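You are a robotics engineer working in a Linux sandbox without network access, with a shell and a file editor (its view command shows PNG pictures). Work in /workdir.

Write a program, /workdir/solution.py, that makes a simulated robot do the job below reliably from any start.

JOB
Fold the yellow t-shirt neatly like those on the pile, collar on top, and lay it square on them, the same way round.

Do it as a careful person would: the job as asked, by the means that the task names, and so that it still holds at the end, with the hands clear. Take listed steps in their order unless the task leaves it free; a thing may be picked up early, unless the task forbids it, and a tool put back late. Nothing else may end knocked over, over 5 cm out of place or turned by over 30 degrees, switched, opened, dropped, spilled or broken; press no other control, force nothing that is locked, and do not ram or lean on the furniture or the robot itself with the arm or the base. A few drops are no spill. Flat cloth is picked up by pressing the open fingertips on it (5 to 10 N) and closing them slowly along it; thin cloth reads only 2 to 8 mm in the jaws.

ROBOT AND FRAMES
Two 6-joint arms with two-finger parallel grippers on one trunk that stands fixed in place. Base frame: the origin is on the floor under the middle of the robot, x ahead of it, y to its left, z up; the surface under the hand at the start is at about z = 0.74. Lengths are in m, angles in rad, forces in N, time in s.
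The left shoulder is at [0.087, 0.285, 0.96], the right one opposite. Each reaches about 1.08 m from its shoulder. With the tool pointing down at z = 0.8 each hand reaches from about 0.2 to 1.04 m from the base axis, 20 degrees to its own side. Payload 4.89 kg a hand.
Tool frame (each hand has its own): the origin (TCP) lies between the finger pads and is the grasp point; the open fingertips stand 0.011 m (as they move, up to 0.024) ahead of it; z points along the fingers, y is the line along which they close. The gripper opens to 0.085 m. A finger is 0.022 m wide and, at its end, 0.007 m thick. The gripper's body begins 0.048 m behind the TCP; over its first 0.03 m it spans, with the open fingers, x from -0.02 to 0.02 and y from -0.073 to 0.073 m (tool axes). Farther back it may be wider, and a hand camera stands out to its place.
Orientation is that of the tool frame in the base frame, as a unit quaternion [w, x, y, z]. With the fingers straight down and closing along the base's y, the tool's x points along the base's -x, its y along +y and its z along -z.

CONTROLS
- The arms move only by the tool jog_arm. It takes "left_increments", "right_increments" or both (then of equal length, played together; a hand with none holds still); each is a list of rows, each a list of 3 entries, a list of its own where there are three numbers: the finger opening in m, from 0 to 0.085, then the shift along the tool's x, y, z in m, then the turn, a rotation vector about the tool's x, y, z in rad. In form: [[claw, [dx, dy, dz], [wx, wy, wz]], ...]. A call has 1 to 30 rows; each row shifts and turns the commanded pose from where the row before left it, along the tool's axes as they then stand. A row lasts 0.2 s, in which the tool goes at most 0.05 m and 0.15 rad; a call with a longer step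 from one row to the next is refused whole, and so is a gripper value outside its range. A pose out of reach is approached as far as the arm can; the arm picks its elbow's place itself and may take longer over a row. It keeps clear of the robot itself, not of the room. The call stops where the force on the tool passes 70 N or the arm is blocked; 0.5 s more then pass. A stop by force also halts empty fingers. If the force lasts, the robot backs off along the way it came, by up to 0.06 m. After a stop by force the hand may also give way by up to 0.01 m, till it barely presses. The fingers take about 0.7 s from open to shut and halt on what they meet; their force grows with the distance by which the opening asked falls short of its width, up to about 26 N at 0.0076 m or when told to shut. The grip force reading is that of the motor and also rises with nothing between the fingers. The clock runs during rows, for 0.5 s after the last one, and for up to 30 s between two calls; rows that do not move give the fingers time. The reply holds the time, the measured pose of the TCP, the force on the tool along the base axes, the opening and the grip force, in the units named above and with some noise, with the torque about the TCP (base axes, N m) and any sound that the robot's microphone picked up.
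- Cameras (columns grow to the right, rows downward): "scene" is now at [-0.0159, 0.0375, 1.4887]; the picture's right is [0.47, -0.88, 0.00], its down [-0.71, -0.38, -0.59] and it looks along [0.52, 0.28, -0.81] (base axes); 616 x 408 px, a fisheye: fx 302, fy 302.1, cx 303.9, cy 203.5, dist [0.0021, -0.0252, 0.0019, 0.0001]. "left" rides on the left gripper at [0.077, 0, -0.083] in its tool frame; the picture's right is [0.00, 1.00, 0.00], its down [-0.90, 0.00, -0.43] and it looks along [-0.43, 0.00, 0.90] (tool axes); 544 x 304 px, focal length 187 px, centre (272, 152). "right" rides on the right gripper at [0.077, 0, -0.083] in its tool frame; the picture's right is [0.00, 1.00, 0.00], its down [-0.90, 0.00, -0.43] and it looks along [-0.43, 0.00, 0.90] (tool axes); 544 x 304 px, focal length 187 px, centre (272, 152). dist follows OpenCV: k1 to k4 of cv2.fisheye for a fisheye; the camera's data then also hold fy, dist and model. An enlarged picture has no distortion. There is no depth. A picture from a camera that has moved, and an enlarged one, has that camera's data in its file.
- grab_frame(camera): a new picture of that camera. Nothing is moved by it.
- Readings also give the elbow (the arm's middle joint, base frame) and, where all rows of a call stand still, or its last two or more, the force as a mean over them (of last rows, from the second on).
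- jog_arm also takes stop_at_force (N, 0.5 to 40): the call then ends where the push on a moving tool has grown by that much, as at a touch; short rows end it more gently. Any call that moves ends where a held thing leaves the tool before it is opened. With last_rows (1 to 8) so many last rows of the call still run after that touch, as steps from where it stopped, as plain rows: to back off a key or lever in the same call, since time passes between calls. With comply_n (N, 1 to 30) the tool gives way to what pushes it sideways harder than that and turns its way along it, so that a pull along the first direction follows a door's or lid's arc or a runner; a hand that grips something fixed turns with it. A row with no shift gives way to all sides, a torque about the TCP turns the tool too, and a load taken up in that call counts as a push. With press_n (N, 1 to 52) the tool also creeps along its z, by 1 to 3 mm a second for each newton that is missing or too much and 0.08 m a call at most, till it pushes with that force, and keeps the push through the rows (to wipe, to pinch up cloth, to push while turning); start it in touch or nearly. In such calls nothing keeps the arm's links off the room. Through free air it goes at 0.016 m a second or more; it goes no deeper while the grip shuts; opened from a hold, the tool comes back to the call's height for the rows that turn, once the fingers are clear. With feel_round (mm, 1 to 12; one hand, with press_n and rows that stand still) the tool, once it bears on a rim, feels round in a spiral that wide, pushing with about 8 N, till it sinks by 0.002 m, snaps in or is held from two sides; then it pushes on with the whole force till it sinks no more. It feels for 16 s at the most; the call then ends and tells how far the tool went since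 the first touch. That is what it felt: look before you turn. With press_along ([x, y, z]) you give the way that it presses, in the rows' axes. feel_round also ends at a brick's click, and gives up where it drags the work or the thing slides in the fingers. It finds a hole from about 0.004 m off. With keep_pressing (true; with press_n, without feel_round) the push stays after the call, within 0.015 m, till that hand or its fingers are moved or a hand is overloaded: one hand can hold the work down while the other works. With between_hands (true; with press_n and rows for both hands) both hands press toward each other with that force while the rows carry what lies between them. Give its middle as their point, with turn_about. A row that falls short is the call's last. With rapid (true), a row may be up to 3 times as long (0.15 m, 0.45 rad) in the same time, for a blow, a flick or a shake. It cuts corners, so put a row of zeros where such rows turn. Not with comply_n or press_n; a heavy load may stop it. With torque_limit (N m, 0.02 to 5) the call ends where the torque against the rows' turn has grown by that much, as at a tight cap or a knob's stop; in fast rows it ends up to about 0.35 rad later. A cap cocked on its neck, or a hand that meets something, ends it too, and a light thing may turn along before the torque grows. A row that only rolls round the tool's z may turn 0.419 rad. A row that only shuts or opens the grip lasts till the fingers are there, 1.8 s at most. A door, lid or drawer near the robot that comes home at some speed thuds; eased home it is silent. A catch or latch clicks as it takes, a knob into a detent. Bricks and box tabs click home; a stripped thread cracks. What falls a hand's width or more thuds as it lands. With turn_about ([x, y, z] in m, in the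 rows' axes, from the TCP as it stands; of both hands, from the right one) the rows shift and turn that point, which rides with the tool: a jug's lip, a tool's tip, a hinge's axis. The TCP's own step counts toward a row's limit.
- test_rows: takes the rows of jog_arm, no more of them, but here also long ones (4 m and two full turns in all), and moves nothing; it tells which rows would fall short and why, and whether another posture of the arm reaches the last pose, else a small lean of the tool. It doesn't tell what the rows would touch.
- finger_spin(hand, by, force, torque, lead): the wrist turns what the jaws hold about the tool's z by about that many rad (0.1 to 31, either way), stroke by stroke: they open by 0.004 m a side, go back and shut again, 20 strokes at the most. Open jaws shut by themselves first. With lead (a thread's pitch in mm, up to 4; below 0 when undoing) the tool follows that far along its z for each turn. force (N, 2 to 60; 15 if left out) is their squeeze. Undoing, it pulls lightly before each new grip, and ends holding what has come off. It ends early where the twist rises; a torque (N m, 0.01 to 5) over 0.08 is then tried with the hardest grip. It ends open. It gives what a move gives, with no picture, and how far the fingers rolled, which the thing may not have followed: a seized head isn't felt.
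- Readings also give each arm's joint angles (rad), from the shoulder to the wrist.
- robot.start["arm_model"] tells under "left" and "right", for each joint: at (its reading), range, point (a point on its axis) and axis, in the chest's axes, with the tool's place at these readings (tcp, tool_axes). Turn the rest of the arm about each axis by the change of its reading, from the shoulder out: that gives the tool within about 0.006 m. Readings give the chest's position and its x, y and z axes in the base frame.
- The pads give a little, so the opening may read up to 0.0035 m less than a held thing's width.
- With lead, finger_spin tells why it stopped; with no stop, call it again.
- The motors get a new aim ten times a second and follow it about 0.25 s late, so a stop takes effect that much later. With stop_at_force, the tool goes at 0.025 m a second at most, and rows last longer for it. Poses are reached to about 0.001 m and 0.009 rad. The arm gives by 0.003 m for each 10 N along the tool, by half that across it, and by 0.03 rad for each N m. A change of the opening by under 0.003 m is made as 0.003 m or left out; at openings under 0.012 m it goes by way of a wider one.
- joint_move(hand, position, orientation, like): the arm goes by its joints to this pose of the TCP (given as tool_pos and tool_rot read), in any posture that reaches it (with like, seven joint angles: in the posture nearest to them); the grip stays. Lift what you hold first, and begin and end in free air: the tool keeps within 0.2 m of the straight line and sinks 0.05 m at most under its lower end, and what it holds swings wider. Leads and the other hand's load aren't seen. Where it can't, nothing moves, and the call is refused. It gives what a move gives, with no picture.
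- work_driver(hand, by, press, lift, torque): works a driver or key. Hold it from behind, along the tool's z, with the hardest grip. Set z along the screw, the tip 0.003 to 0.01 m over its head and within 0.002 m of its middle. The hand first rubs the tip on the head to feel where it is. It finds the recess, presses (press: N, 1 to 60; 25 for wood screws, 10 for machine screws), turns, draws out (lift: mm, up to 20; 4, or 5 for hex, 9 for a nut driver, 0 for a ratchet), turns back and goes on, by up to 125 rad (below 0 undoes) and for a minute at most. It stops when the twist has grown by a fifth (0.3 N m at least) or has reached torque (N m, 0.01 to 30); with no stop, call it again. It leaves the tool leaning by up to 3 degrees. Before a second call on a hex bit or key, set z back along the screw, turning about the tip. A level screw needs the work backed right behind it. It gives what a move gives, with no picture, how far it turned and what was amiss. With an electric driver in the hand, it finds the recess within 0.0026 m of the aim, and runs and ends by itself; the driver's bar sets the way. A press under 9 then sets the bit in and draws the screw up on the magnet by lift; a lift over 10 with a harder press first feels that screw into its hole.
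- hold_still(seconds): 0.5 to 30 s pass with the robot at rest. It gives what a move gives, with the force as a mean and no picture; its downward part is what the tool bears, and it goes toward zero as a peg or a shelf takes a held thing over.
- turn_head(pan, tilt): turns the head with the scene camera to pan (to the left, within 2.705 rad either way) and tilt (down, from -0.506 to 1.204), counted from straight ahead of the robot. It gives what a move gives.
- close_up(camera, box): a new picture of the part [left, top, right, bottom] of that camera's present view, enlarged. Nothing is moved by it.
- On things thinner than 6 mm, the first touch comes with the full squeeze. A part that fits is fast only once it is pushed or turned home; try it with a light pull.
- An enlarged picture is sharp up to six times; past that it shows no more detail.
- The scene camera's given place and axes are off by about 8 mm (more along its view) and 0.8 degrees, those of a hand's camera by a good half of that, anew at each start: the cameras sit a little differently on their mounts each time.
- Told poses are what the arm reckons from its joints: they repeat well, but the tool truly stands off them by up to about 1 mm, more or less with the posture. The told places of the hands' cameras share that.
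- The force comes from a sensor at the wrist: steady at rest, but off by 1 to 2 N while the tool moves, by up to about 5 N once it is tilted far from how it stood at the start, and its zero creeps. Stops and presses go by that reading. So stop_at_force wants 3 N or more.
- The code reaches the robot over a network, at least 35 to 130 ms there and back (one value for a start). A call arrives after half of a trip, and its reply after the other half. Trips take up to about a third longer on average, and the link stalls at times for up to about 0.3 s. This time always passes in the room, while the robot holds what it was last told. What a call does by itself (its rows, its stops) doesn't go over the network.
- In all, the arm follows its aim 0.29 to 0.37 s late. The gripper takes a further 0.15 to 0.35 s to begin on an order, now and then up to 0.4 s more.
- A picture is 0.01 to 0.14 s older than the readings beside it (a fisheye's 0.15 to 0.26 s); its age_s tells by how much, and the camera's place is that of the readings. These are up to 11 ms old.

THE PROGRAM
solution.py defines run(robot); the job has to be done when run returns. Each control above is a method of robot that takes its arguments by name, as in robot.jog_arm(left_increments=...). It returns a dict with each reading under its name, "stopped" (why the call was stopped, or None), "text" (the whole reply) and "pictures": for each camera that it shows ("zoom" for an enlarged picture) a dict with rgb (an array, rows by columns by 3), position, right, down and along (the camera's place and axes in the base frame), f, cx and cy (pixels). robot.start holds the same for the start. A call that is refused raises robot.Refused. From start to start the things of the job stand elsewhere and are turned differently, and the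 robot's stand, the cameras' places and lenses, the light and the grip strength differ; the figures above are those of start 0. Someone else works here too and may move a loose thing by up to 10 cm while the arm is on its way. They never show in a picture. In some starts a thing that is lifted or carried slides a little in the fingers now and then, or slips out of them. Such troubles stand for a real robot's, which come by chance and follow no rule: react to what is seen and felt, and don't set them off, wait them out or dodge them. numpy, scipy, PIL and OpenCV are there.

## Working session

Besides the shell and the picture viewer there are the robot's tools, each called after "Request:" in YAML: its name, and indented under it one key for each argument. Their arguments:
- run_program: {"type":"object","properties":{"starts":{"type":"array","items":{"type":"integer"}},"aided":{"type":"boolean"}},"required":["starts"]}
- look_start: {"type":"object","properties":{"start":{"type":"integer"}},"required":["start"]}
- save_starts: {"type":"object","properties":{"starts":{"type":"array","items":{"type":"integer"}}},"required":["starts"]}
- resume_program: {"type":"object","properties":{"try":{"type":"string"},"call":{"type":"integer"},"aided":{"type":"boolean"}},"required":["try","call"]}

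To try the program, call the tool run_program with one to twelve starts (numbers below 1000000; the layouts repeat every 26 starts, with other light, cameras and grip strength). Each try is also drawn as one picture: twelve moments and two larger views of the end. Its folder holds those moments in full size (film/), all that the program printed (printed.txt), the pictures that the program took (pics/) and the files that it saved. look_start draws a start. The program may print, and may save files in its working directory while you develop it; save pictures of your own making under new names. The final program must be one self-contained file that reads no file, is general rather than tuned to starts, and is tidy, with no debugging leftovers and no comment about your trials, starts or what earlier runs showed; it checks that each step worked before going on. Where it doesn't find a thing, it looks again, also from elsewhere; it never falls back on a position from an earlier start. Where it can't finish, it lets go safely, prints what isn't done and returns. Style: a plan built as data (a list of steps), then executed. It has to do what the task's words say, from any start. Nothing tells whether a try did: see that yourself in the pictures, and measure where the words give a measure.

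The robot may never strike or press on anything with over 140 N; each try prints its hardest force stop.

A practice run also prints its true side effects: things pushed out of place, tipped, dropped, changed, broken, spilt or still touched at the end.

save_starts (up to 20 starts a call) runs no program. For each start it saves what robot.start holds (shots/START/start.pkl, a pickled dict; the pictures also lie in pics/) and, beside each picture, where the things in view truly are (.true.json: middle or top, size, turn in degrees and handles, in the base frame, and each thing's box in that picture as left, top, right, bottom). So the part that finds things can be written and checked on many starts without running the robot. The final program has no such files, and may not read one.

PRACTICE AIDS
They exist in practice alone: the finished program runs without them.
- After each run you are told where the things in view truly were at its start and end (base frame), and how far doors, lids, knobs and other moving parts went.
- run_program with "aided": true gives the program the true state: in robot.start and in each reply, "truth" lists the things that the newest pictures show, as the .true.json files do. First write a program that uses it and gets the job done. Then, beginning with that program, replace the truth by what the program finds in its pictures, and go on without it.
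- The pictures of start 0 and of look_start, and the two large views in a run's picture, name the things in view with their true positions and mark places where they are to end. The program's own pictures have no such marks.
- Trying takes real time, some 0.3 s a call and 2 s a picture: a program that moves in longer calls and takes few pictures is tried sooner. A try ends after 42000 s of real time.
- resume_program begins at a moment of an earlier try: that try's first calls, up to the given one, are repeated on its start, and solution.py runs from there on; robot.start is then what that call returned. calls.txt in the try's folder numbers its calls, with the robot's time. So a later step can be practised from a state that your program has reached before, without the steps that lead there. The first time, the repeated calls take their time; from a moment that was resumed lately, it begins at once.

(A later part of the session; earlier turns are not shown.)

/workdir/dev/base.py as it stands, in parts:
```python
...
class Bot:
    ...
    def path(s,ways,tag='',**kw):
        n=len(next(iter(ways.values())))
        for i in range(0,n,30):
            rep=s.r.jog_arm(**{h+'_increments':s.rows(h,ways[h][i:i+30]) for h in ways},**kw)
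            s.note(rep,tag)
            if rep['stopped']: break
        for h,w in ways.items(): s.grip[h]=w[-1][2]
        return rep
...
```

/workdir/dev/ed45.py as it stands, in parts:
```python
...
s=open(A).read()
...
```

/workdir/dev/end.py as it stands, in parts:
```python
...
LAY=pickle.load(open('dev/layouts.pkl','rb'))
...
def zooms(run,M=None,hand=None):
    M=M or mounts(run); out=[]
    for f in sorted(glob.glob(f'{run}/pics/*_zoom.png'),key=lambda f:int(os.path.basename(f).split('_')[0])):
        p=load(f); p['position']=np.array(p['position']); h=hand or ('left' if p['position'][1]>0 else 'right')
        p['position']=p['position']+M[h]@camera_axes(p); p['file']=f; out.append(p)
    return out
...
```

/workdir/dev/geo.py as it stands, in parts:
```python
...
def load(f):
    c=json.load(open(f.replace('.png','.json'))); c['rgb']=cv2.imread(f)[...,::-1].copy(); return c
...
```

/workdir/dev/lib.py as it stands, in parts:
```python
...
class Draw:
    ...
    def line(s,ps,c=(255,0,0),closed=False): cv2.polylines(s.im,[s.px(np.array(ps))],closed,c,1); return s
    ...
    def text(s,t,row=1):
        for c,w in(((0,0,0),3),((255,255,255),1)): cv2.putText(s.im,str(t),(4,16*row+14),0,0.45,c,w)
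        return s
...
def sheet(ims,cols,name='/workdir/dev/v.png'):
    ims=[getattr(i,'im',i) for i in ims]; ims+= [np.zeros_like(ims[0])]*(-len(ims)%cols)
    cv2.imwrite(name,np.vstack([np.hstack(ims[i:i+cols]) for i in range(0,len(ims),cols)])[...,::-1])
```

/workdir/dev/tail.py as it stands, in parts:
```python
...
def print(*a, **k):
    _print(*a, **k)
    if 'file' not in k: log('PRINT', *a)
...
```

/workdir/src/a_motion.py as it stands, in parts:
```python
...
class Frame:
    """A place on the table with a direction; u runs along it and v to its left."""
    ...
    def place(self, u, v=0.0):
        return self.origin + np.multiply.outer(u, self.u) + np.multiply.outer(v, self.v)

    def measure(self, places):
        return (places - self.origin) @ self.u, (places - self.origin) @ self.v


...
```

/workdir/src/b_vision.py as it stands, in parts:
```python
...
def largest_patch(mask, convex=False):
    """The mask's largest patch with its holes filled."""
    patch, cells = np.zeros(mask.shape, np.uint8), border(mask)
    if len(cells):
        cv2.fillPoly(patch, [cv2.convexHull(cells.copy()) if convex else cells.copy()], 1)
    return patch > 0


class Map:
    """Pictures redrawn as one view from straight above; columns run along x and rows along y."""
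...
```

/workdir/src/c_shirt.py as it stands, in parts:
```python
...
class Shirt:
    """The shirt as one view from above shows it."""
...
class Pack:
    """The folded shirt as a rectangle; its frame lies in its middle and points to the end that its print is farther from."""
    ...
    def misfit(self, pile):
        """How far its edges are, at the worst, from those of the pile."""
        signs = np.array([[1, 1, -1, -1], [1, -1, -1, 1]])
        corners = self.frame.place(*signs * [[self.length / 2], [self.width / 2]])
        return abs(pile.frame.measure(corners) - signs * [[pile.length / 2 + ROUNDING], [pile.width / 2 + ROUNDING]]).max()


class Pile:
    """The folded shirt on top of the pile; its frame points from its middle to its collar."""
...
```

```bash
cd /workdir; sed -n 960,1432p solution.py
```

```text
    """The steps of the job, and what they have found out."""

    def __init__(self, robot):
        self.robot, self.arms = robot, Arms(robot)
        self.room = self.pile = self.shirt = self.pack = None
        self.work = None  # where the spread shirt is to lie: from its middle toward its collar
        self.frame = None  # of the shirt as it is being folded: from its near end toward its collar
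        self.length = LENGTH
        self.mount = {hand: np.zeros(3) for hand in SIDE}
        self.doubted = False  # whether the last grip was given up for a shirt that seemed moved
        self.swerve = 0.0  # how far askew the hand stood as it towed
        self.pinched = {}  # the poses at which the hands last took hold

    # looking

    def sight_cameras(self):
        """Find how each hand's camera sits on its mount, over another background if need be."""
        for hand, side in SIDE.items():
            for spot in ([0.5, 0.2 * side], [0.7, 0.1 * side], None):
                p, picture = self.arms.at[hand], self.robot.grab_frame(camera=hand)["pictures"][hand]
                axes = tool_axes(p)
                error = mount_error(picture, p[:3] - FINGERTIP * axes[:, 2], axes, self.arms.width[hand])
                if error is not None:
                    self.mount[hand] = error
                    break
                if spot:
                    self.arms.travel({hand: view_pose(hand, np.array(spot))})

    def hand_picture(self, hand, box):
        picture = self.robot.close_up(camera=hand, box=box)["pictures"]["zoom"]
        return {**picture, "position": picture["position"] + self.mount[hand] @ camera_axes(picture)}

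    def survey(self):
        """Find the table, the shirt and the pile with the head's camera."""
        self.arms.travel({hand: pose([0.62, 0.3 * side], 0.56, 0, (1.0, 0), 0.085) for hand, side in SIDE.items()})
        pictures = []
        for pan in (0.0, -0.7, 0.7):
            self.robot.turn_head(pan=pan, tilt=0.85)
            self.robot.hold_still(seconds=0.5)
            pictures.append(self.robot.grab_frame(camera="scene")["pictures"]["scene"])
            room = Room(pictures)
            if room.pile is None and self.pile:
                room.pile = self.pile.frame.origin
            if room.shirt is not None and room.pile is not None:
                self.room = room
                return
        raise Trouble("the shirt or the pile is not to be seen on the table")

    def picture_of(self, spot, height=0.0):
        hand = nearer_hand(spot)
        self.arms.travel({hand: view_pose(hand, np.asarray(spot), height)})
        return self.hand_picture(hand, [122, 0, 422, 168])

    def floor_at(self, place):
        """The height of what lies under the shirt at this place."""
        return self.pile.top if self.pile.distance(place) < 0.02 else 0.0

    def see_shirt(self, spots, thickness):
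        """Look down at the spots, and beyond them where the shirt goes on."""
        centre = np.mean(spots, 0)
        floor = self.floor_at(centre)
        pictures = [self.picture_of(spot, floor) for spot in spots]
        for _ in range(4):
            view = Map(pictures, centre, 0.48, floor + thickness)
            cloth = view.yellow & self.room.map.at(self.room.table, view.xy)
            mask = largest_patch(cloth)
            if view.area(mask) < 0.006:
                break
            cut = view.xy[mask & view.grown(~view.seen, 0.012)]
            if not len(cut):
                return Shirt(view, mask)
            pictures.append(self.picture_of(cut[len(cut) // 2], floor))
        return None

    def look(self, spots, thickness=0.004):
        """See the shirt where it should be, or else search the table for it."""
        self.shirt = self.see_shirt(spots, thickness) if spots else None
        if self.shirt is None:
            self.survey()
            self.shirt = self.see_shirt([self.room.shirt], thickness)
        if self.shirt is None:
            raise Trouble("the shirt is not in full view")
        return self.shirt

    def take_pile(self, pile):
        """Go by this measure of the pile from now on, and keep the arms out of what may stand behind it."""
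        self.pile, frame = pile, pile.frame
        away = frame.v * np.sign(frame.v @ (frame.origin - self.work.origin))
        self.arms.wall = Frame(frame.origin + (pile.width / 2 + 0.17) * away, away)

    def measure_pile(self):
        """Find the pile's place, size, height and collar end from close by, and choose a place to work."""
        near = self.room.pile
        aside = near + 0.16 * unit([0, -near[1]])
        pile = Pile([self.picture_of(spot, 0.04) for spot in (aside, near)], near)
        direction = [-1 if pile.frame.u[0] > 0 else 1, 0]  # the last fold turns the collar about
        self.work = self.room.place_for(FLAT_SHAPE, direction)
        self.take_pile(pile)

    def check_pile(self):
        """See where the pile is now, since it may have been moved."""
        near = self.pile.frame.origin
        for searched in (False, True):
            try:
                pile = Pile([self.picture_of(near, self.pile.top)], near, self.pile.top)
                if max(abs(pile.length - self.pile.length), abs(pile.width - self.pile.width)) < 0.015:
                    return self.take_pile(pile)
            except Trouble as trouble:
                print(f"While looking at the pile: {trouble}.")
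            if not searched:
                self.survey()
                near = self.room.pile
        raise Trouble("the pile is partly hidden")

    # handling

    def check_unmoved(self, hand, place):
        """Make sure that the cloth under a hovering hand still lies as it was seen."""
        before = self.shirt.view
        view = Map([self.hand_picture(hand, [122, 50, 422, 218])], place, 0.12, before.height)
        known = (view.yellow | view.blue) & (np.linalg.norm(view.xy - place, axis=2) < 0.045)
        changed = np.mean(view.yellow[known] != before.at(before.yellow, view.xy[known])) if known.any() else 0
        self.doubted = changed > 0.3 and not self.doubted
        if self.doubted:
            raise Missed("the shirt is not where it was seen")

    def choose(self, candidates, hands=None, allowance=0.015):
        """The first of the candidates (lists of tracks) that the arms can follow, or else the nearest to that."""
        best, least = None, allowance
        for tracks in candidates:
            option, fault = self.arms.assign(tracks, hands)
            if fault < least:
                best, least = option, fault
            if fault < 0.002:
                break
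        return best

    def take_hold(self, option):
        """Follow the tracks (hand: poses) till the fingers are shut on cloth; tell what remains of them."""
        if option is None:
            raise Trouble("the arms cannot do that there")
        arms = self.arms
        hand, poses = next(iter(option.items()))
        shut = first_shut(poses)
        arms.travel({hand: poses[0] for hand, poses in option.items()})
        self.check_unmoved(hand, poses[shut][:2])
        if len(option) == 1 and poses[shut][2] < TABLE_Z + 0.02 and self.pile.distance(poses[shut][:2]) < 0.06:
            arms.move({hand: [np.r_[arms.feel_down(hand, poses[shut - 1])[:6], 0]]})
        else:
            arms.move({hand: poses[1:shut + 1] for hand, poses in option.items()})
            for hand, poses in option.items():
                p = poses[shut]
                if arms.width[hand] < 0.0014 and p[2] < TABLE_Z + 0.01:
                    arms.move({hand: pinch(p[:2], p[3], 0.045, p[4:6], hover=0.02)})
        if min(arms.width[hand] for hand in option) < 0.001:
            raise Missed("the fingers closed on nothing")
        self.pinched = {hand: poses[shut] for hand, poses in option.items()}
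        return {hand: poses[shut + 1:] for hand, poses in option.items()}

    def perform(self, option):
        self.arms.move(self.take_hold(option))

    def tauten(self, tracks, most):
        """Part the hands at their tracks' first poses till the cloth between them is just taut; shift the tracks so."""
        arms = self.arms
        apart = unit(tracks["left"][0][:2] - tracks["right"][0][:2])

        def parted(by):
            return {hand: poses + np.r_[by / 2 * SIDE[hand] * apart, np.zeros(5)] for hand, poses in tracks.items()}

        widening = 0.0
        while True:
            if min(arms.width.values()) < 0.001:
                raise Trouble("the cloth slipped out of the fingers")
            tension = np.subtract(arms.reply["right_wrist_force"], arms.reply["left_wrist_force"])[:2] @ apart / 2
            if tension > 2.5 or widening >= most:
                return parted(widening - max(tension - 3, 0) / 400)
            widening += 0.012
            arms.move({hand: poses[:1] for hand, poses in parted(widening).items()})

    def let_go(self):
        """Bring what hangs in the hands back to where it was taken, open both hands and raise them."""
        arms = self.arms
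        for stage in ("return", "lower", "open", "rise"):
            tracks = {}
            for hand, p in arms.at.items():
                q, floor = p.copy(), TABLE_Z + (self.floor_at(p[:2]) if self.pile else 0)
                hanging = p[6] == 0 and p[2] > floor + 0.12 and hand in self.pinched
                if stage == "return" and hanging:
                    q = self.pinched[hand] + 0.08 * np.eye(7)[2]
                elif stage == "lower" and hanging:
                    q[2] = floor + 0.08
                elif stage == "open":
                    q[6] = max(p[6], 0.03)
                elif stage == "rise":
                    q[2] = max(p[2], floor + 0.18)
                if np.any(q != p):
                    tracks[hand] = [q]
            try:
                if tracks:
                    arms.move(tracks)
            except (Trouble, self.robot.Refused) as trouble:
                print(f"While letting go: {trouble}.")

    # spreading

    def drag_by_flap(self, flaps):
        """Let the shirt hang by the first of these flaps that suits an arm, and draw it out in a line."""
        direction = along(0.45 * np.sign(self.pile.frame.origin[1]))  # on a slant, so that two hands can take it next
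        line = Frame(self.work.origin - np.clip(self.work.origin[0] - 0.46, 0.18, 0.22) * direction, direction)
        turns = [wrap(bearing(line.u) - bearing(outward) - 0.15) for _, outward in flaps]
        self.perform(self.choose(drag_out(tip, outward, line, turn, height)
                                 for (tip, outward), least_turn in zip(flaps, turns) for height in (0.57, 0.52, 0.47)
                                 for turn in (least_turn, least_turn - 2 * np.pi * np.sign(least_turn))))
        return Outcome(spots_along(line), line.u, None)

    def free_collar(self, collar):
        """Draw the collar away from the rest, so that nothing lies under the shoulders."""
        option = self.choose([[draw_aside(collar.free_grip(), collar.frame.u, 0.14)]])
        if option:
            self.perform(option)
            top = Frame(collar.frame.place(0.12), collar.frame.u)
            middle = Frame(self.shirt.middle + 0.06 * top.u, top.v)
            return Outcome([middle.place(-0.11), middle.place(0.11)], top.v, top)
        return None

    def lay(self, grips, outward, ways, slack, opening=0.03):
        """Draw the shirt out by two grips in the first of the ways (target and flip) that the arms can; tell the target."""
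        spreads = (0.2, 0.35) if np.linalg.norm(grips[0].place - grips[1].place) < 0.19 else (0, 0.2)
        leans = [(spread, 0) for spread in spreads] + [(spreads[0], shear) for shear in (0.3, -0.3, 0.6, -0.6)]
        for target, flip in ways:
            option = self.choose(lay_out(grips, outward, flip, target, opening, *lean) for lean in leans)
            if option:
                tracks = self.take_hold(option)
                self.arms.move({hand: poses[:4] for hand, poses in tracks.items()})
                tracks = self.tauten({hand: poses[3:] for hand, poses in tracks.items()}, slack)
                self.arms.move({hand: poses[1:] for hand, poses in tracks.items()})
                return target
        return None

    def face_down_ways(self, heading, face_up):
        """Ways to lay the shirt face down at the work place: on this heading, or else partly turned to it."""
        off_pile = np.sign(left_of(heading) @ (self.work.origin - self.pile.frame.origin))
        for swerve in (0, 0.5, -0.5, 1.4, -1.4, 1.0, -1.0, 1.9, -1.9):
            direction = along(bearing(heading) + off_pile * swerve)
            yield Frame(self.work.origin - LENGTH / 2 * direction, direction), -1 if face_up else 1

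    def lay_by_top(self, grips, outward, face_up):
        line = self.lay(grips, outward, self.face_down_ways(self.work.u, face_up), 0.07)
        return line and Outcome(spots_along(line), line.u, Frame(line.place(LENGTH), line.u))

    def lay_by_hem(self, spread):
        ways = self.face_down_ways(-self.work.u, self.shirt.disc.any())
        grips = spread.hem_grips()
        line = self.lay(grips, grips[0].outward, ways, 2 * HALF_WIDTH + 0.01 - spread.hem_width)
        return line and Outcome(spots_along(line), line.u, Frame(line.place(0.02), -line.u))

    def lay_by_ends(self, ends):
        """Stretch the shirt between its two ends and draw it out sideways, so that its top edge comes free."""
        across = unit(ends[0] - ends[1])
        outward = left_of(across)
        grips = [Grip(end - side * 0.011 * across, outward, 0.085) for end, side in zip(ends, (1, -1))]
        places = (self.room.place_for(WIDE_SHAPE, along(side * angle))
                  for angle in (1.1, 2.04, 0.7, 2.44, 0.3, 2.84) for side in (1, -1))
        ways = ((Frame(place.place(-0.165), place.u), 1 if place.u @ outward > 0 else -1) for place in places)
        line = self.lay(grips, outward, ways, SPAN + 0.03 - np.linalg.norm(ends[0] - ends[1]), 0.04)
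        return line and Outcome([line.place(0.22, -0.13), line.place(0.22, 0.13)], line.v, Frame(line.place(0.35), line.u))

    def fit_to_fold(self, spread, lays):
        """Whether the shirt lies well enough; the more lays it has had, the less is asked."""
        in_place = spread.frame.u @ self.work.u > 0.95 and np.linalg.norm(self.shirt.middle - self.work.origin) < 0.09
        sleeves_out = min(spread.sleeve.values()) > HALF_WIDTH + 0.07 - 0.012 * lays
        return in_place and sleeves_out and not self.shirt.disc.any() and spread.flaw() < 0.7 + 0.15 * lays

    def spreading_moves(self, collar, spread, axis, made):
        """The moves (name, method, arguments) that suit the shirt as it lies, the best first, after those just made."""
        shirt, last, lays = self.shirt, made[-1] if made else None, streak(made, "shoulders")
        ends = shirt.ends(axis)
        if len(made) < 10 and self.pile.distance(shirt.outline) > 0.04:
            by_shoulders = spread and ("shoulders", self.lay_by_top, spread.top_grips(), spread.frame.u, shirt.disc.any())
            if collar and spread.drawn_out and lays < 3:
                yield by_shoulders
            if collar and not spread.drawn_out:
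                if collar.depth() < 0.2 and last != "collar":
                    yield "collar", self.free_collar, collar
                if made.count("neck") < 3:
                    yield "neck", self.lay_by_top, collar.shoulder_grips(), collar.frame.u, collar.face_up
            if spread and spread.hem_free and last != "hem":
                yield "hem", self.lay_by_hem, spread
            if spread and spread.drawn_out and lays < 2:
                yield by_shoulders
            if last == "ends" and shirt.area < 0.07:  # an end held two corners, so a third one stands out
                yield "flap", self.drag_by_flap, [shirt.side_corner(ends)] + shirt.flaps()[:3]
            if last and np.linalg.norm(ends[0] - ends[1]) > 0.42 and streak(made, "ends") < 2:
                yield "ends", self.lay_by_ends, ends
        flaps = shirt.flaps()[:4] + [(end, shirt.outward_at(end)) for end in ends]
        if last == "flap":  # what hung lowest is another corner
            flaps.sort(key=lambda flap: flap[0] @ axis)
        for first in range(len(flaps)):
            yield "flap", self.drag_by_flap, flaps[first:first + 4]

    def spread_out(self):
        """Draw the shirt out by whatever lies free of it, till it lies flat and face down."""
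        outcome, made, misses = None, [], 0
        for _ in range(ROUNDS):
            if outcome:
                self.look(outcome.spots)
            else:
                self.look([self.room.shirt] if self.shirt is None else None)
            top = outcome and outcome.top
            collar = self.shirt.collar(top.origin if top and made[-1] != "ends" else None)
            top = collar.frame if collar else top
            spread = top and Spread(self.shirt, top)
            if collar and self.fit_to_fold(spread, min(made.count("shoulders"), 3)):
                self.frame, self.length = spread.frame, spread.length
                return
            moves = self.spreading_moves(collar, spread, outcome.axis if outcome else np.zeros(2), made)
            try:
                for name, method, *arguments in itertools.islice(moves, misses // 2, None):  # two misses give a move up
                    result = method(*arguments)
                    if result:
                        outcome, made = result, [name] if name == "flap" else made + [name]
                        break
                misses = 0
            except Trouble as trouble:
                print(f"While spreading the shirt: {trouble}.")
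                self.let_go()
                misses += 1
                if not isinstance(trouble, Missed):
                    outcome, made = None, []
        raise Trouble("the shirt would not lie flat")

    # folding

    def fold_in(self, side, stations):
        """Fold one side over the back, holding its edge at these stations along the shirt."""
        frame, half = self.frame, self.pile.width / 2 + 0.009
        stations = sorted(stations, key=lambda u: frame.place(u)[0])
        edges, ahead = self.shirt.extent(frame, side, stations), frame.u * np.sign(frame.u[0])
        leans = ((0, 0), (0, 0.35), (0.4, 0.35), (-0.4, 0), (0.7, 0.7))  # of the near hand and the far one
        self.perform(self.choose(([fold_over(frame.place(u, side * edge), -side * frame.v, edge - half, hover, lean * ahead)
                                   for u, edge, lean in zip(stations, edges, pair)]
                                  for pair in leans for hover in (0.13, 0.05)), allowance=0.035))

    def fold_side(self, side):
        self.fold_in(side, [0.03, self.length - 0.095])

    def check_side(self, side):
        """See that the folded side is straight, tuck in what sticks out, and set the frame by it."""
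        half = self.pile.width / 2 + 0.003
        stations = np.arange(0.015, self.length - 0.03, 0.01)
        for tucks in range(3):
            shirt, frame = self.look(spots_along(self.frame), 0.007), self.frame
            slope, offset = shirt.side_edge(frame, side, stations)
            in_place = abs(slope) < 0.1 and abs(side * (offset + slope * self.length / 2) - half) < 0.02
            excess = shirt.extent(frame, side, stations) - (side * (offset + slope * stations) if in_place else half)
            if excess.min() < -0.022:
                raise Trouble("the folded side is crooked")
            if excess.max() < 0.014:
                if side == 1:
                    self.frame = Frame(frame.place(0, offset - half), frame.u + slope * frame.v)
                return
            if tucks < 2:
                self.fold_in(side, [max(stations[np.argmax(excess)], 0.03)])
        raise Trouble("something sticks out of the folded side")

    def check_strip(self):
        """Set the frame on the middle line of the strip that both side folds have left."""
        stations = np.arange(0.04, self.length - 0.05, 0.01)
        (slope, left), (other_slope, right) = (self.shirt.side_edge(self.frame, side, stations) for side in (1, -1))
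        width = left - right + (slope - other_slope) * self.length / 2
        axis = Frame(self.frame.place(0, (left + right) / 2), self.frame.u + (slope + other_slope) / 2 * self.frame.v)
        across = Frame(axis.origin, axis.v)
        hem = -np.median(self.shirt.extent(across, 1, [-0.06, -0.05, 0.05, 0.06]))
        self.frame, self.length = Frame(axis.place(hem), axis.u), axis.measure(self.shirt.cells)[0].max() - hem
        if abs(width - self.pile.width) > 0.022 or abs(slope - other_slope) > 0.1 or abs(self.length - LENGTH) > 0.035:
            raise Trouble("the folded sides leave no even strip")

    def fold_top(self):
        strip = self.frame
        tops = {v: self.shirt.extent(Frame(strip.origin, strip.v), -1, [v])[0] for v in (0.068, -0.068)}
        self.perform(self.choose(fold_top_down(strip, self.length, tops, spread) for spread in (0.15, 0.25, 0.35)))

    def check_pack(self):
        """See that the shirt is now a rectangle of the pile's size."""
        self.pack = Pack(self.look([self.frame.place(self.length / 4)], 0.016))
        if self.pack.flaw(self.pile, gain=0.008) > 1.2:  # drawing it along smooths and lengthens it a little
            raise Trouble("the folded shirt is not square and of the pile's size")
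        if self.pile.distance(self.shirt.outline) < 0.06:
            raise Trouble("the folded shirt lies too near the pile to be drawn onto it")

    # stacking

    def tow_to_pile(self):
        pack, pile = self.pack, self.pile
        hand = nearer_hand(pile.frame.origin)
        path = best_tow_path(hand, pack, pile, self.far_side(), self.room)
        self.swerve = final_swerve(self.arms, hand, *path, pile)
        self.perform(self.choose([tow_onto_pile(self.arms, hand, *path, self.swerve, pile)], [hand], 0.025))

    def far_side(self):
        """The side of the pile, 1 for its left, that is away from the work place."""
        return np.sign(self.arms.wall.u @ self.pile.frame.v)

    def smooth_fold(self):
        """A hand that tows askew leaves the fold arched; stroke its free corner outward."""
        if abs(self.swerve) < ASKEW:
            return
        arms, pile, outward = self.arms, self.pile, -self.far_side() * self.pile.frame.v
        hand, corner = nearer_hand(pile.frame.origin), pile.frame.place(-0.085) + 0.06 * outward
        ahead = unit(corner - arm_base(hand)[:2])
        high, low, down = (pose(corner, pile.top + height, bearing(ahead), 0.7 * ahead, 0.02) for height in (0.14, 0.035, 0))
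        arms.move({hand: [high, low]})
        end = arms.feel_down(hand, down) + np.r_[0.012 * outward, np.zeros(5)]
        arms.move({hand: [end, end + 0.08 * np.eye(7)[2]]})

    def check_stack(self):
        """See that the shirt is still neat, and that no edge of the pile is far from its own."""
        pile = self.pile
        shirt = self.look([pile.frame.origin], 0.018)
        pack, view = Pack(shirt), shirt.view
        if pack.flaw(pile) > 1:
            raise Trouble("the shirt is no longer neat")
        eye = view.pictures[0]["position"] - np.r_[pile.frame.origin, TABLE_Z + view.height]
        parallax = 0.008 * np.linalg.norm(eye[:2]) / eye[2]
        bare = Pile.patch(view, pile.frame.origin) & ~view.grown(largest_patch(shirt.mask, convex=True), 0.025 + parallax)
        if pack.misfit(pile) > 0.024 + parallax or view.area(bare) > 0.0005:
            raise Trouble("the shirt is off the pile's edges")

    def clear_hands(self):
        self.arms.travel({})


ROUNDS, SETBACKS = 14, 4

# After a trouble in a step, the plan goes on at the step that it names.
Step = namedtuple("Step", "label purpose action arguments after_trouble")
PLAN = [
    Step("cameras", "sight the hands' cameras", Job.sight_cameras, (), "cameras"),
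    Step("room", "find the table, the shirt and the pile", Job.survey, (), "room"),
    Step("pile", "measure the pile", Job.measure_pile, (), "room"),
    Step("spread", "spread the shirt flat and face down", Job.spread_out, (), "spread"),
    Step("left", "fold the left side in", Job.fold_side, (1,), "spread"),
    Step("left?", "find the left fold straight", Job.check_side, (1,), "spread"),
    Step("right", "fold the right side in", Job.fold_side, (-1,), "left?"),
    Step("right?", "find the right fold straight", Job.check_side, (-1,), "spread"),
    Step("strip?", "find the strip even", Job.check_strip, (), "spread"),
    Step("top", "fold the collar down to the hem", Job.fold_top, (), "right?"),
    Step("pile?", "find the pile again", Job.check_pile, (), "spread"),
    Step("pack?", "find the shirt neatly folded", Job.check_pack, (), "spread"),
    Step("stack", "draw it onto the pile", Job.tow_to_pile, (), "pile?"),
    Step("smooth", "smooth its fold", Job.smooth_fold, (), "stack?"),
    Step("stack?", "find it square on the pile", Job.check_stack, (), "spread"),
    Step("clear", "take the hands clear", Job.clear_hands, (), "clear"),
]


def run(robot):
    job, index, setbacks = Job(robot), 0, 0
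    while index < len(PLAN):
        step = PLAN[index]
        try:
            step.action(job, *step.arguments)
            index += 1
        except (Trouble, robot.Refused) as trouble:
            print(f"Could not {step.purpose}: {trouble}.")
            job.let_go()
            setbacks += 1
            if setbacks > SETBACKS:
                print("Not done: " + "; ".join(step.purpose for step in PLAN[index:]) + ".")
                return
            index = [step.label for step in PLAN].index(step.after_trouble)
    print("Done: the folded shirt lies on the pile.")
```

View /workdir/runs/042_start300/film.png

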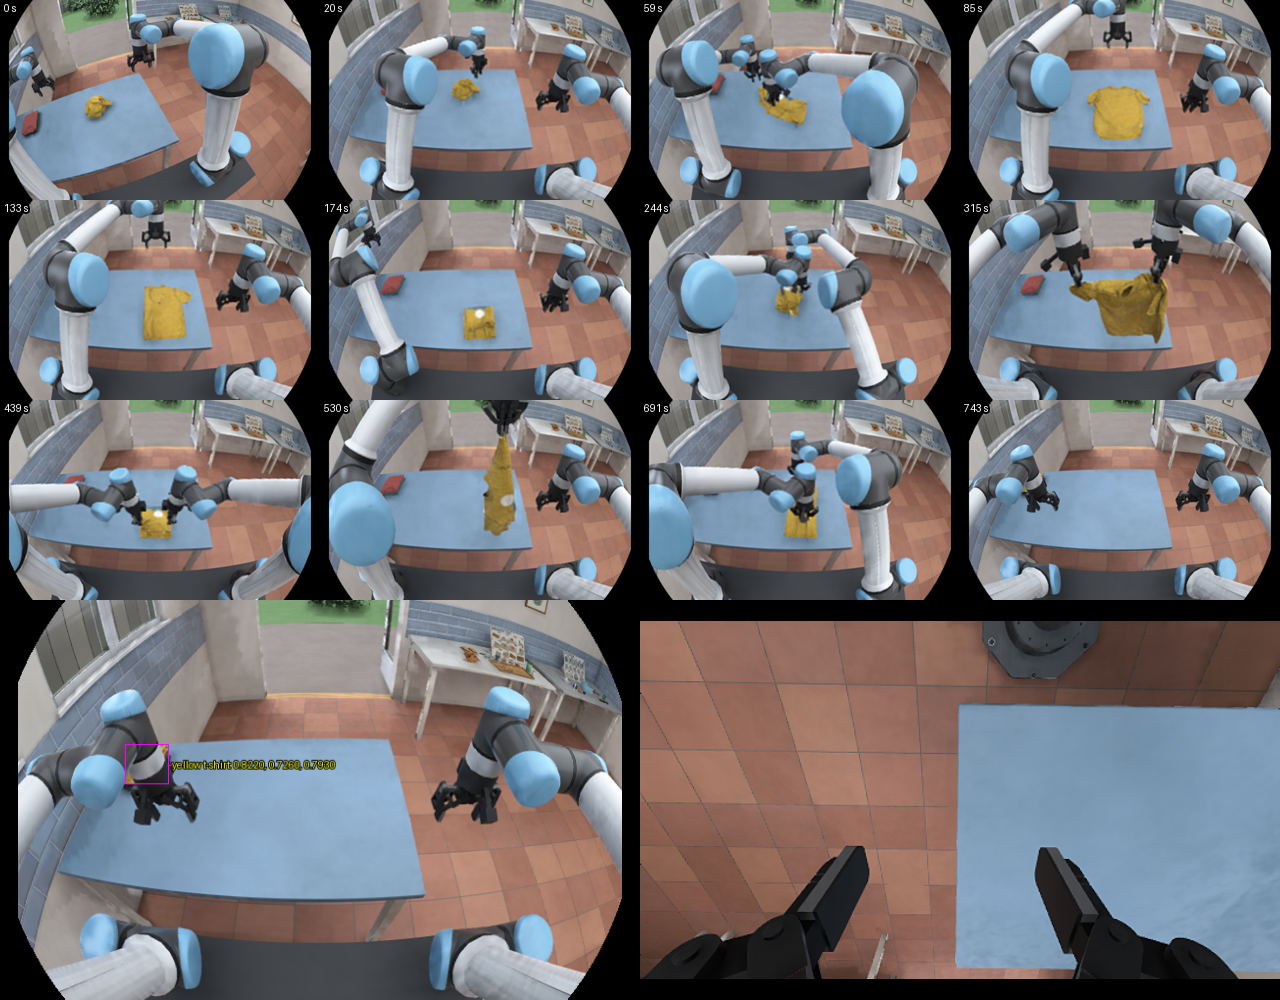

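```bash
cd /workdir; cat dev/zs.py; cat dev/rawend.py; ls runs/042_start300/pics | grep zoom | tr '\n' ' '; python3 dev/zs.py runs/042_start300 0 999 134
```

```text
"""thumbnails of the zoom pictures of a clean run: zs.py DIR first last [size] [cols]"""
__name__='x'; exec(open('/workdir/dev/end.py').read())
run=sys.argv[1]; a,b=int(sys.argv[2]),int(sys.argv[3]); size=int(sys.argv[4]) if len(sys.argv)>4 else 156; ims=[]
for p in zooms(run):
    k=int(os.path.basename(p['file']).split('_')[0])
    if not a<=k<=b: continue
    rows,cols=p['rgb'].shape[:2]; ray=np.array([(cols/2-p['cx'])/p['f'],(rows/2-p['cy'])/p['f'],1])@camera_axes(p); c=(p['position']+ray*(0.75-p['position'][2])/ray[2])[:2]
    hover=p['position'][2]<1.1
    d=Draw(Map([p],c,0.12 if hover else 0.28,0.01,0.002),size).text(f"{k}{'h' if hover else ''} {c[0]:.2f},{c[1]:.2f}",0); ims.append(d)
sheet(ims,int(sys.argv[5]) if len(sys.argv)>5 else 1880//size); print(len(ims))
"""strip, pack and raw stack pictures of clean runs: rawend.py RUN starts..."""
__name__='x'; exec(open('/workdir/dev/end.py').read())
cols=[]; S=int(1880/max(len(sys.argv)-2,4))
for n in sys.argv[2:]:
    run=f'runs/{sys.argv[1]}_start{n}'; Z=zooms(run); c,u=LAY[int(n)%26][:2]; col=[]
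    v=Map([Z[-3]],[0.7,0],0.5,0.016); m=v.xy[largest_patch(v.yellow)].mean(0)
    v=Map(Z[-7:-5],[0.7,0],0.5,0.016); m2=v.xy[largest_patch(v.yellow)].mean(0)
    col.append(Draw(Map(Z[-7:-5],m2,0.25,0.007,0.001),S).text(n,0).im); col.append(Draw(Map([Z[-3]],m,0.16,0.016,0.0007),S).im)
    p=Z[-1]; a,b=project(p,np.r_[c,0.8]); k=0.17*p['f']/np.linalg.norm(p['position']-np.r_[c,0.8]); M=np.array([[S/2/k,0,S/2-a*S/2/k],[0,S/2/k,S/2-b*S/2/k]])
    col.append(cv2.warpAffine(p['rgb'],M,(S,S),flags=cv2.INTER_CUBIC)[::-1,::-1]); cols.append(np.vstack(col))
sheet(cols,len(cols))
009_zoom.json 009_zoom.png 011_zoom.json 011_zoom.png 014_zoom.json 014_zoom.png 017_zoom.json 017_zoom.png 024_zoom.json 024_zoom.png 027_zoom.json 027_zoom.png 029_zoom.json 029_zoom.png 035_zoom.json 035_zoom.png 037_zoom.json 037_zoom.png 040_zoom.json 040_zoom.png 051_zoom.json 051_zoom.png 054_zoom.json 054_zoom.png 056_zoom.json 056_zoom.png 067_zoom.json 067_zoom.png 069_zoom.json 069_zoom.png 072_zoom.json 072_zoom.png 078_zoom.json 078_zoom.png 081_zoom.json 081_zoom.png 083_zoom.json 083_zoom.png 088_zoom.json 088_zoom.png 091_zoom.json 091_zoom.png 093_zoom.json 093_zoom.png 099_zoom.json 099_zoom.png 101_zoom.json 101_zoom.png 103_zoom.json 103_zoom.png 110_zoom.json 110_zoom.png 116_zoom.json 116_zoom.png 118_zoom.json 118_zoom.png 126_zoom.json 126_zoom.png 128_zoom.json 128_zoom.png 132_zoom.json 132_zoom.png 140_zoom.json 140_zoom.png 142_zoom.json 142_zoom.png 144_zoom.json 144_zoom.png 154_zoom.json 154_zoom.png 156_zoom.json 156_zoom.png 158_zoom.json 158_zoom.png 161_zoom.json 161_zoom.png 168_zoom.json 168_zoom.png 170_zoom.json 170_zoom.png 173_zoom.json 173_zoom.png 181_zoom.json 181_zoom.png 183_zoom.json 183_zoom.png 185_zoom.json 185_zoom.png 194_zoom.json 194_zoom.png 196_zoom.json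 196_zoom.png 199_zoom.json 199_zoom.png 204_zoom.json 204_zoom.png 206_zoom.json 206_zoom.png 208_zoom.json 208_zoom.png 213_zoom.json 213_zoom.png 215_zoom.json 215_zoom.png 217_zoom.json 217_zoom.png 223_zoom.json 223_zoom.png 225_zoom.json 225_zoom.png 227_zoom.json 227_zoom.png 233_zoom.json 233_zoom.png 240_zoom.json 240_zoom.png 242_zoom.json 242_zoom.png 249_zoom.json 249_zoom.png 251_zoom.json 251_zoom.png 253_zoom.json 253_zoom.png 259_zoom.json 259_zoom.png 261_zoom.json 261_zoom.png 263_zoom.json 263_zoom.png 274_zoom.json 274_zoom.png 276_zoom.json 276_zoom.png 278_zoom.json 278_zoom.png 280_zoom.json 280_zoom.png 288_zoom.json 288_zoom.png 290_zoom.json 290_zoom.png 292_zoom.json 292_zoom.png 300_zoom.json 300_zoom.png 302_zoom.json 302_zoom.png 304_zoom.json 304_zoom.png 313_zoom.json 313_zoom.png 315_zoom.json 315_zoom.png 318_zoom.json 318_zoom.png 322_zoom.json 322_zoom.png 324_zoom.json 324_zoom.png 326_zoom.json 326_zoom.png 331_zoom.json 331_zoom.png 333_zoom.json 333_zoom.png 335_zoom.json 335_zoom.png 339_zoom.json 339_zoom.png 341_zoom.json 341_zoom.png 343_zoom.json 343_zoom.png 349_zoom.json 349_zoom.png 88
```

View /workdir/dev/v.png

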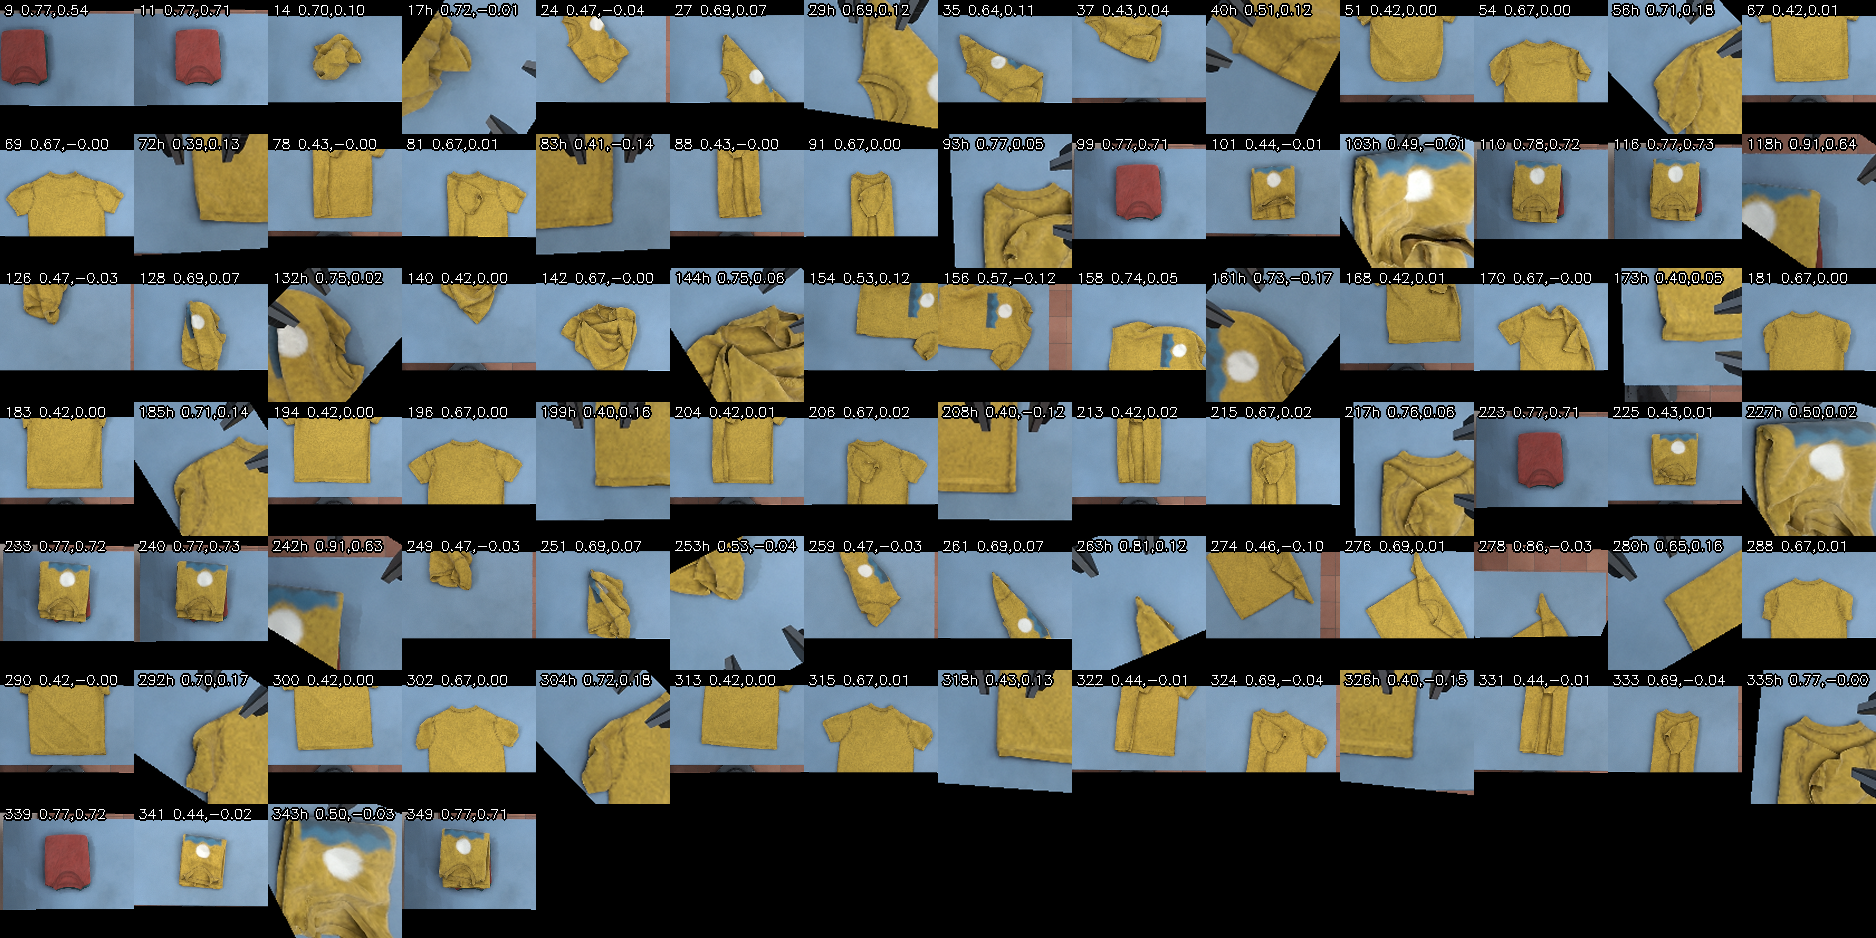

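```bash
cd /workdir; cat > dev/st.py <<'EOF'
"""stack pictures: st.py run:pic ..."""
__name__='x'; exec(open('/workdir/dev/end.py').read())
ims=[]
for a in sys.argv[1:]:
    run,k=a.split(':'); run='runs/'+run; n=int(run.split('start')[1]); c,u=LAY[n%26][:2]; fr=Frame(c,u)
    Z=zooms(run); p=Z[int(k)] if int(k)<0 else [z for z in Z if int(os.path.basename(z['file']).split('_')[0])==int(k)][0]
    v=Map([p],c,0.19,0.06,0.001); d=Draw(v,460).text(a,0)
    d.line(fr.place(np.array([1,1,-1,-1])*0.229/2,np.array([1,-1,-1,1])*0.189/2),(0,0,0),True)
    try:
        v=Map([p],c,0.3,0.06); s=Shirt(v,largest_patch(v.yellow)); k=Pack(s); pile=types.SimpleNamespace(frame=fr,length=0.216,width=0.178)
        U,V=fr.measure(s.outline)
        t='u%+.0f v%+.0f a%+.1f L%.0f W%.0f so%.0f'%(*np.multiply(fr.measure(k.frame.origin),1000),np.degrees(k.frame.u@fr.v),k.length*1000,k.width*1000,k.sticking_out*1000)
        t2='edges %+.0f %+.0f | %+.0f %+.0f mis %.0f'%(1000*U.min()+114.5,1000*U.max()-114.5,1000*V.min()+94.5,1000*V.max()-94.5,1000*k.misfit(pile))
        d.text(t,1).text(t2,26); print(a,t,t2)
    except Exception as e:
        try:
            P=Pile([p],c,0.052); print(a,'pile',np.round(np.multiply(fr.measure(P.frame.origin),1000),1),np.degrees(P.frame.u@fr.v).round(1),P.length,P.width)
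        except Exception as e2: print(a,e,e2)
    ims.append(d)
sheet(ims,4)
EOF
python3 dev/st.py 042_start300:99 042_start300:110 042_start300:233 042_start300:349 042_start307:-4 042_start307:-1 042_start298:-4 042_start298:-1; python3 -c "
import pickle;L=pickle.load(open('dev/layouts.pkl','rb'))
for k in range(26): print(k,L[k])"; tail -30 log.txt
```

```text
042_start300:99 pile [ 3.3 -0.5] 0.5 0.21097426116466522 0.17455238103866577
042_start300:110 u+5 v-17 a-4.3 L222 W176 so4 edges +3 +6 | -14 -18 mis 31
042_start300:233 u-4 v-13 a-4.5 L215 W182 so3 edges -2 -3 | -16 -9 mis 24
042_start300:349 u-6 v-13 a-2.6 L217 W185 so3 edges -4 -9 | -14 -14 mis 18
042_start307:-4 pile [-0.9  0.8] 0.7 0.21113905310630798 0.17460955679416656
042_start307:-1 u-2 v-8 a-0.9 L225 W185 so3 edges +0 -2 | -8 -6 mis 10
042_start298:-4 pile [0.2 1.2] 0.2 0.21061255037784576 0.1746806651353836
042_start298:-1 u+2 v+1 a-0.8 L212 W179 so2 edges +9 -4 | +3 -4 mis 9
0 (array([ 0.695, -0.515]), array([0.9998477 , 0.01745241]), array([5.30000000e-01, 2.77555756e-16]))
1 (array([ 0.445, -0.665]), array([0.9998477 , 0.01745241]), array([3.60000000e-01, 2.77555756e-16]))
2 (array([ 1.138, -0.65 ]), array([0.69465837, 0.7193398 ]), array([ 0.49, -0.05]))
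3 (array([ 0.545, -0.665]), array([0.9998477 , 0.01745241]), array([3.80000000e-01, 2.77555756e-16]))
4 (array([ 0.495, -0.764]), array([0.9998477 , 0.01745241]), array([ 0.36, -0.01]))
5 (array([ 0.595, -0.714]), array([0.9998477 , 0.01745241]), array([4.40000000e-01, 2.77555756e-16]))
6 (array([ 0.495, -0.665]), array([0.9998477 , 0.01745241]), array([3.60000000e-01, 2.77555756e-16]))
7 (array([ 0.695, -0.315]), array([0.9998477 , 0.01745241]), array([0.53, 0.09]))
8 (array([ 1.138, -0.509]), array([0.69465837, 0.7193398 ]), array([0.49, 0.06]))
9 (array([ 0.645, -0.715]), array([0.9998477 , 0.01745241]), array([4.80000000e-01, 2.77555756e-16]))
10 (array([ 1.138, -0.58 ]), array([0.69465837, 0.7193398 ]), array([4.70000000e-01, 2.77555756e-16]))
11 (array([ 0.495, -0.765]), array([0.9998477 , 0.01745241]), array([3.60000000e-01, 2.77555756e-16]))
12 (array([ 0.695, -0.914]), array([0.9998477 , 0.01745241]), array([ 0.53, -0.14]))
13 (array([ 0.445, -0.615]), array([0.9998477 , 0.01745241]), array([3.60000000e-01, 2.77555756e-16]))
14 (array([0.805, 0.715]), array([-0.9998477 , -0.01745241]), array([3.60000000e-01, 2.77555756e-16]))
15 (array([ 0.445, -0.565]), array([0.9998477 , 0.01745241]), array([3.60000000e-01, 2.77555756e-16]))
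16 (array([0.805, 0.615]), array([-0.9998477 , -0.01745241]), array([3.60000000e-01, 2.77555756e-16]))
17 (array([ 0.495, -0.614]), array([0.9998477 , 0.01745241]), array([3.60000000e-01, 2.77555756e-16]))
18 (array([ 0.495, -0.664]), array([0.9998477 , 0.01745241]), array([3.60000000e-01, 2.77555756e-16]))
19 (array([ 1.138, -0.438]), array([0.69465837, 0.7193398 ]), array([0.49, 0.15]))
20 (array([ 0.645, -0.715]), array([0.9998477 , 0.01745241]), array([4.80000000e-01, 2.77555756e-16]))
21 (array([0.705, 0.715]), array([-0.9998477 , -0.01745241]), array([3.60000000e-01, 2.77555756e-16]))
22 (array([ 0.545, -0.664]), array([0.9998477 , 0.01745241]), array([3.80000000e-01, 2.77555756e-16]))
23 (array([ 0.445, -0.665]), array([0.9998477 , 0.01745241]), array([3.60000000e-01, 2.77555756e-16]))
24 (array([ 0.395, -0.615]), array([0.9998477 , 0.01745241]), array([3.60000000e-01, 2.77555756e-16]))
25 (array([0.755, 0.665]), array([-0.9998477 , -0.01745241]), array([3.60000000e-01, 2.77555756e-16]))
[    0] PRINT built 1155
[    0] PRINT built 1196
[    0] PRINT built 1197
[    0] PRINT built 1252
[    0] PRINT built 1271
[    0] PRINT built 1286
[    0] PRINT built 1365
[    0] PRINT built 1365
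[    0] PRINT built 1374
[    0] PRINT built 1371
[    0] PRINT built 1371
[    0] PRINT built 1371
[    0] PRINT built 1380
[    0] PRINT built 1371
[    0] PRINT built 1411
[    0] PRINT built 1432
[    0] PRINT built 1429
[    0] PRINT built 1420
[    0] PRINT built 1467
[    0] PRINT built 1493
[    0] PRINT built 1493
[    0] PRINT built 1493/workdir/src/c_shirt.py:83: RuntimeWarning: Mean of empty slice.
  self.middle = self.cells.mean(0)
numpy/_core/_methods.py:136: RuntimeWarning: invalid value encountered in divide
  ret = um.true_divide(
```

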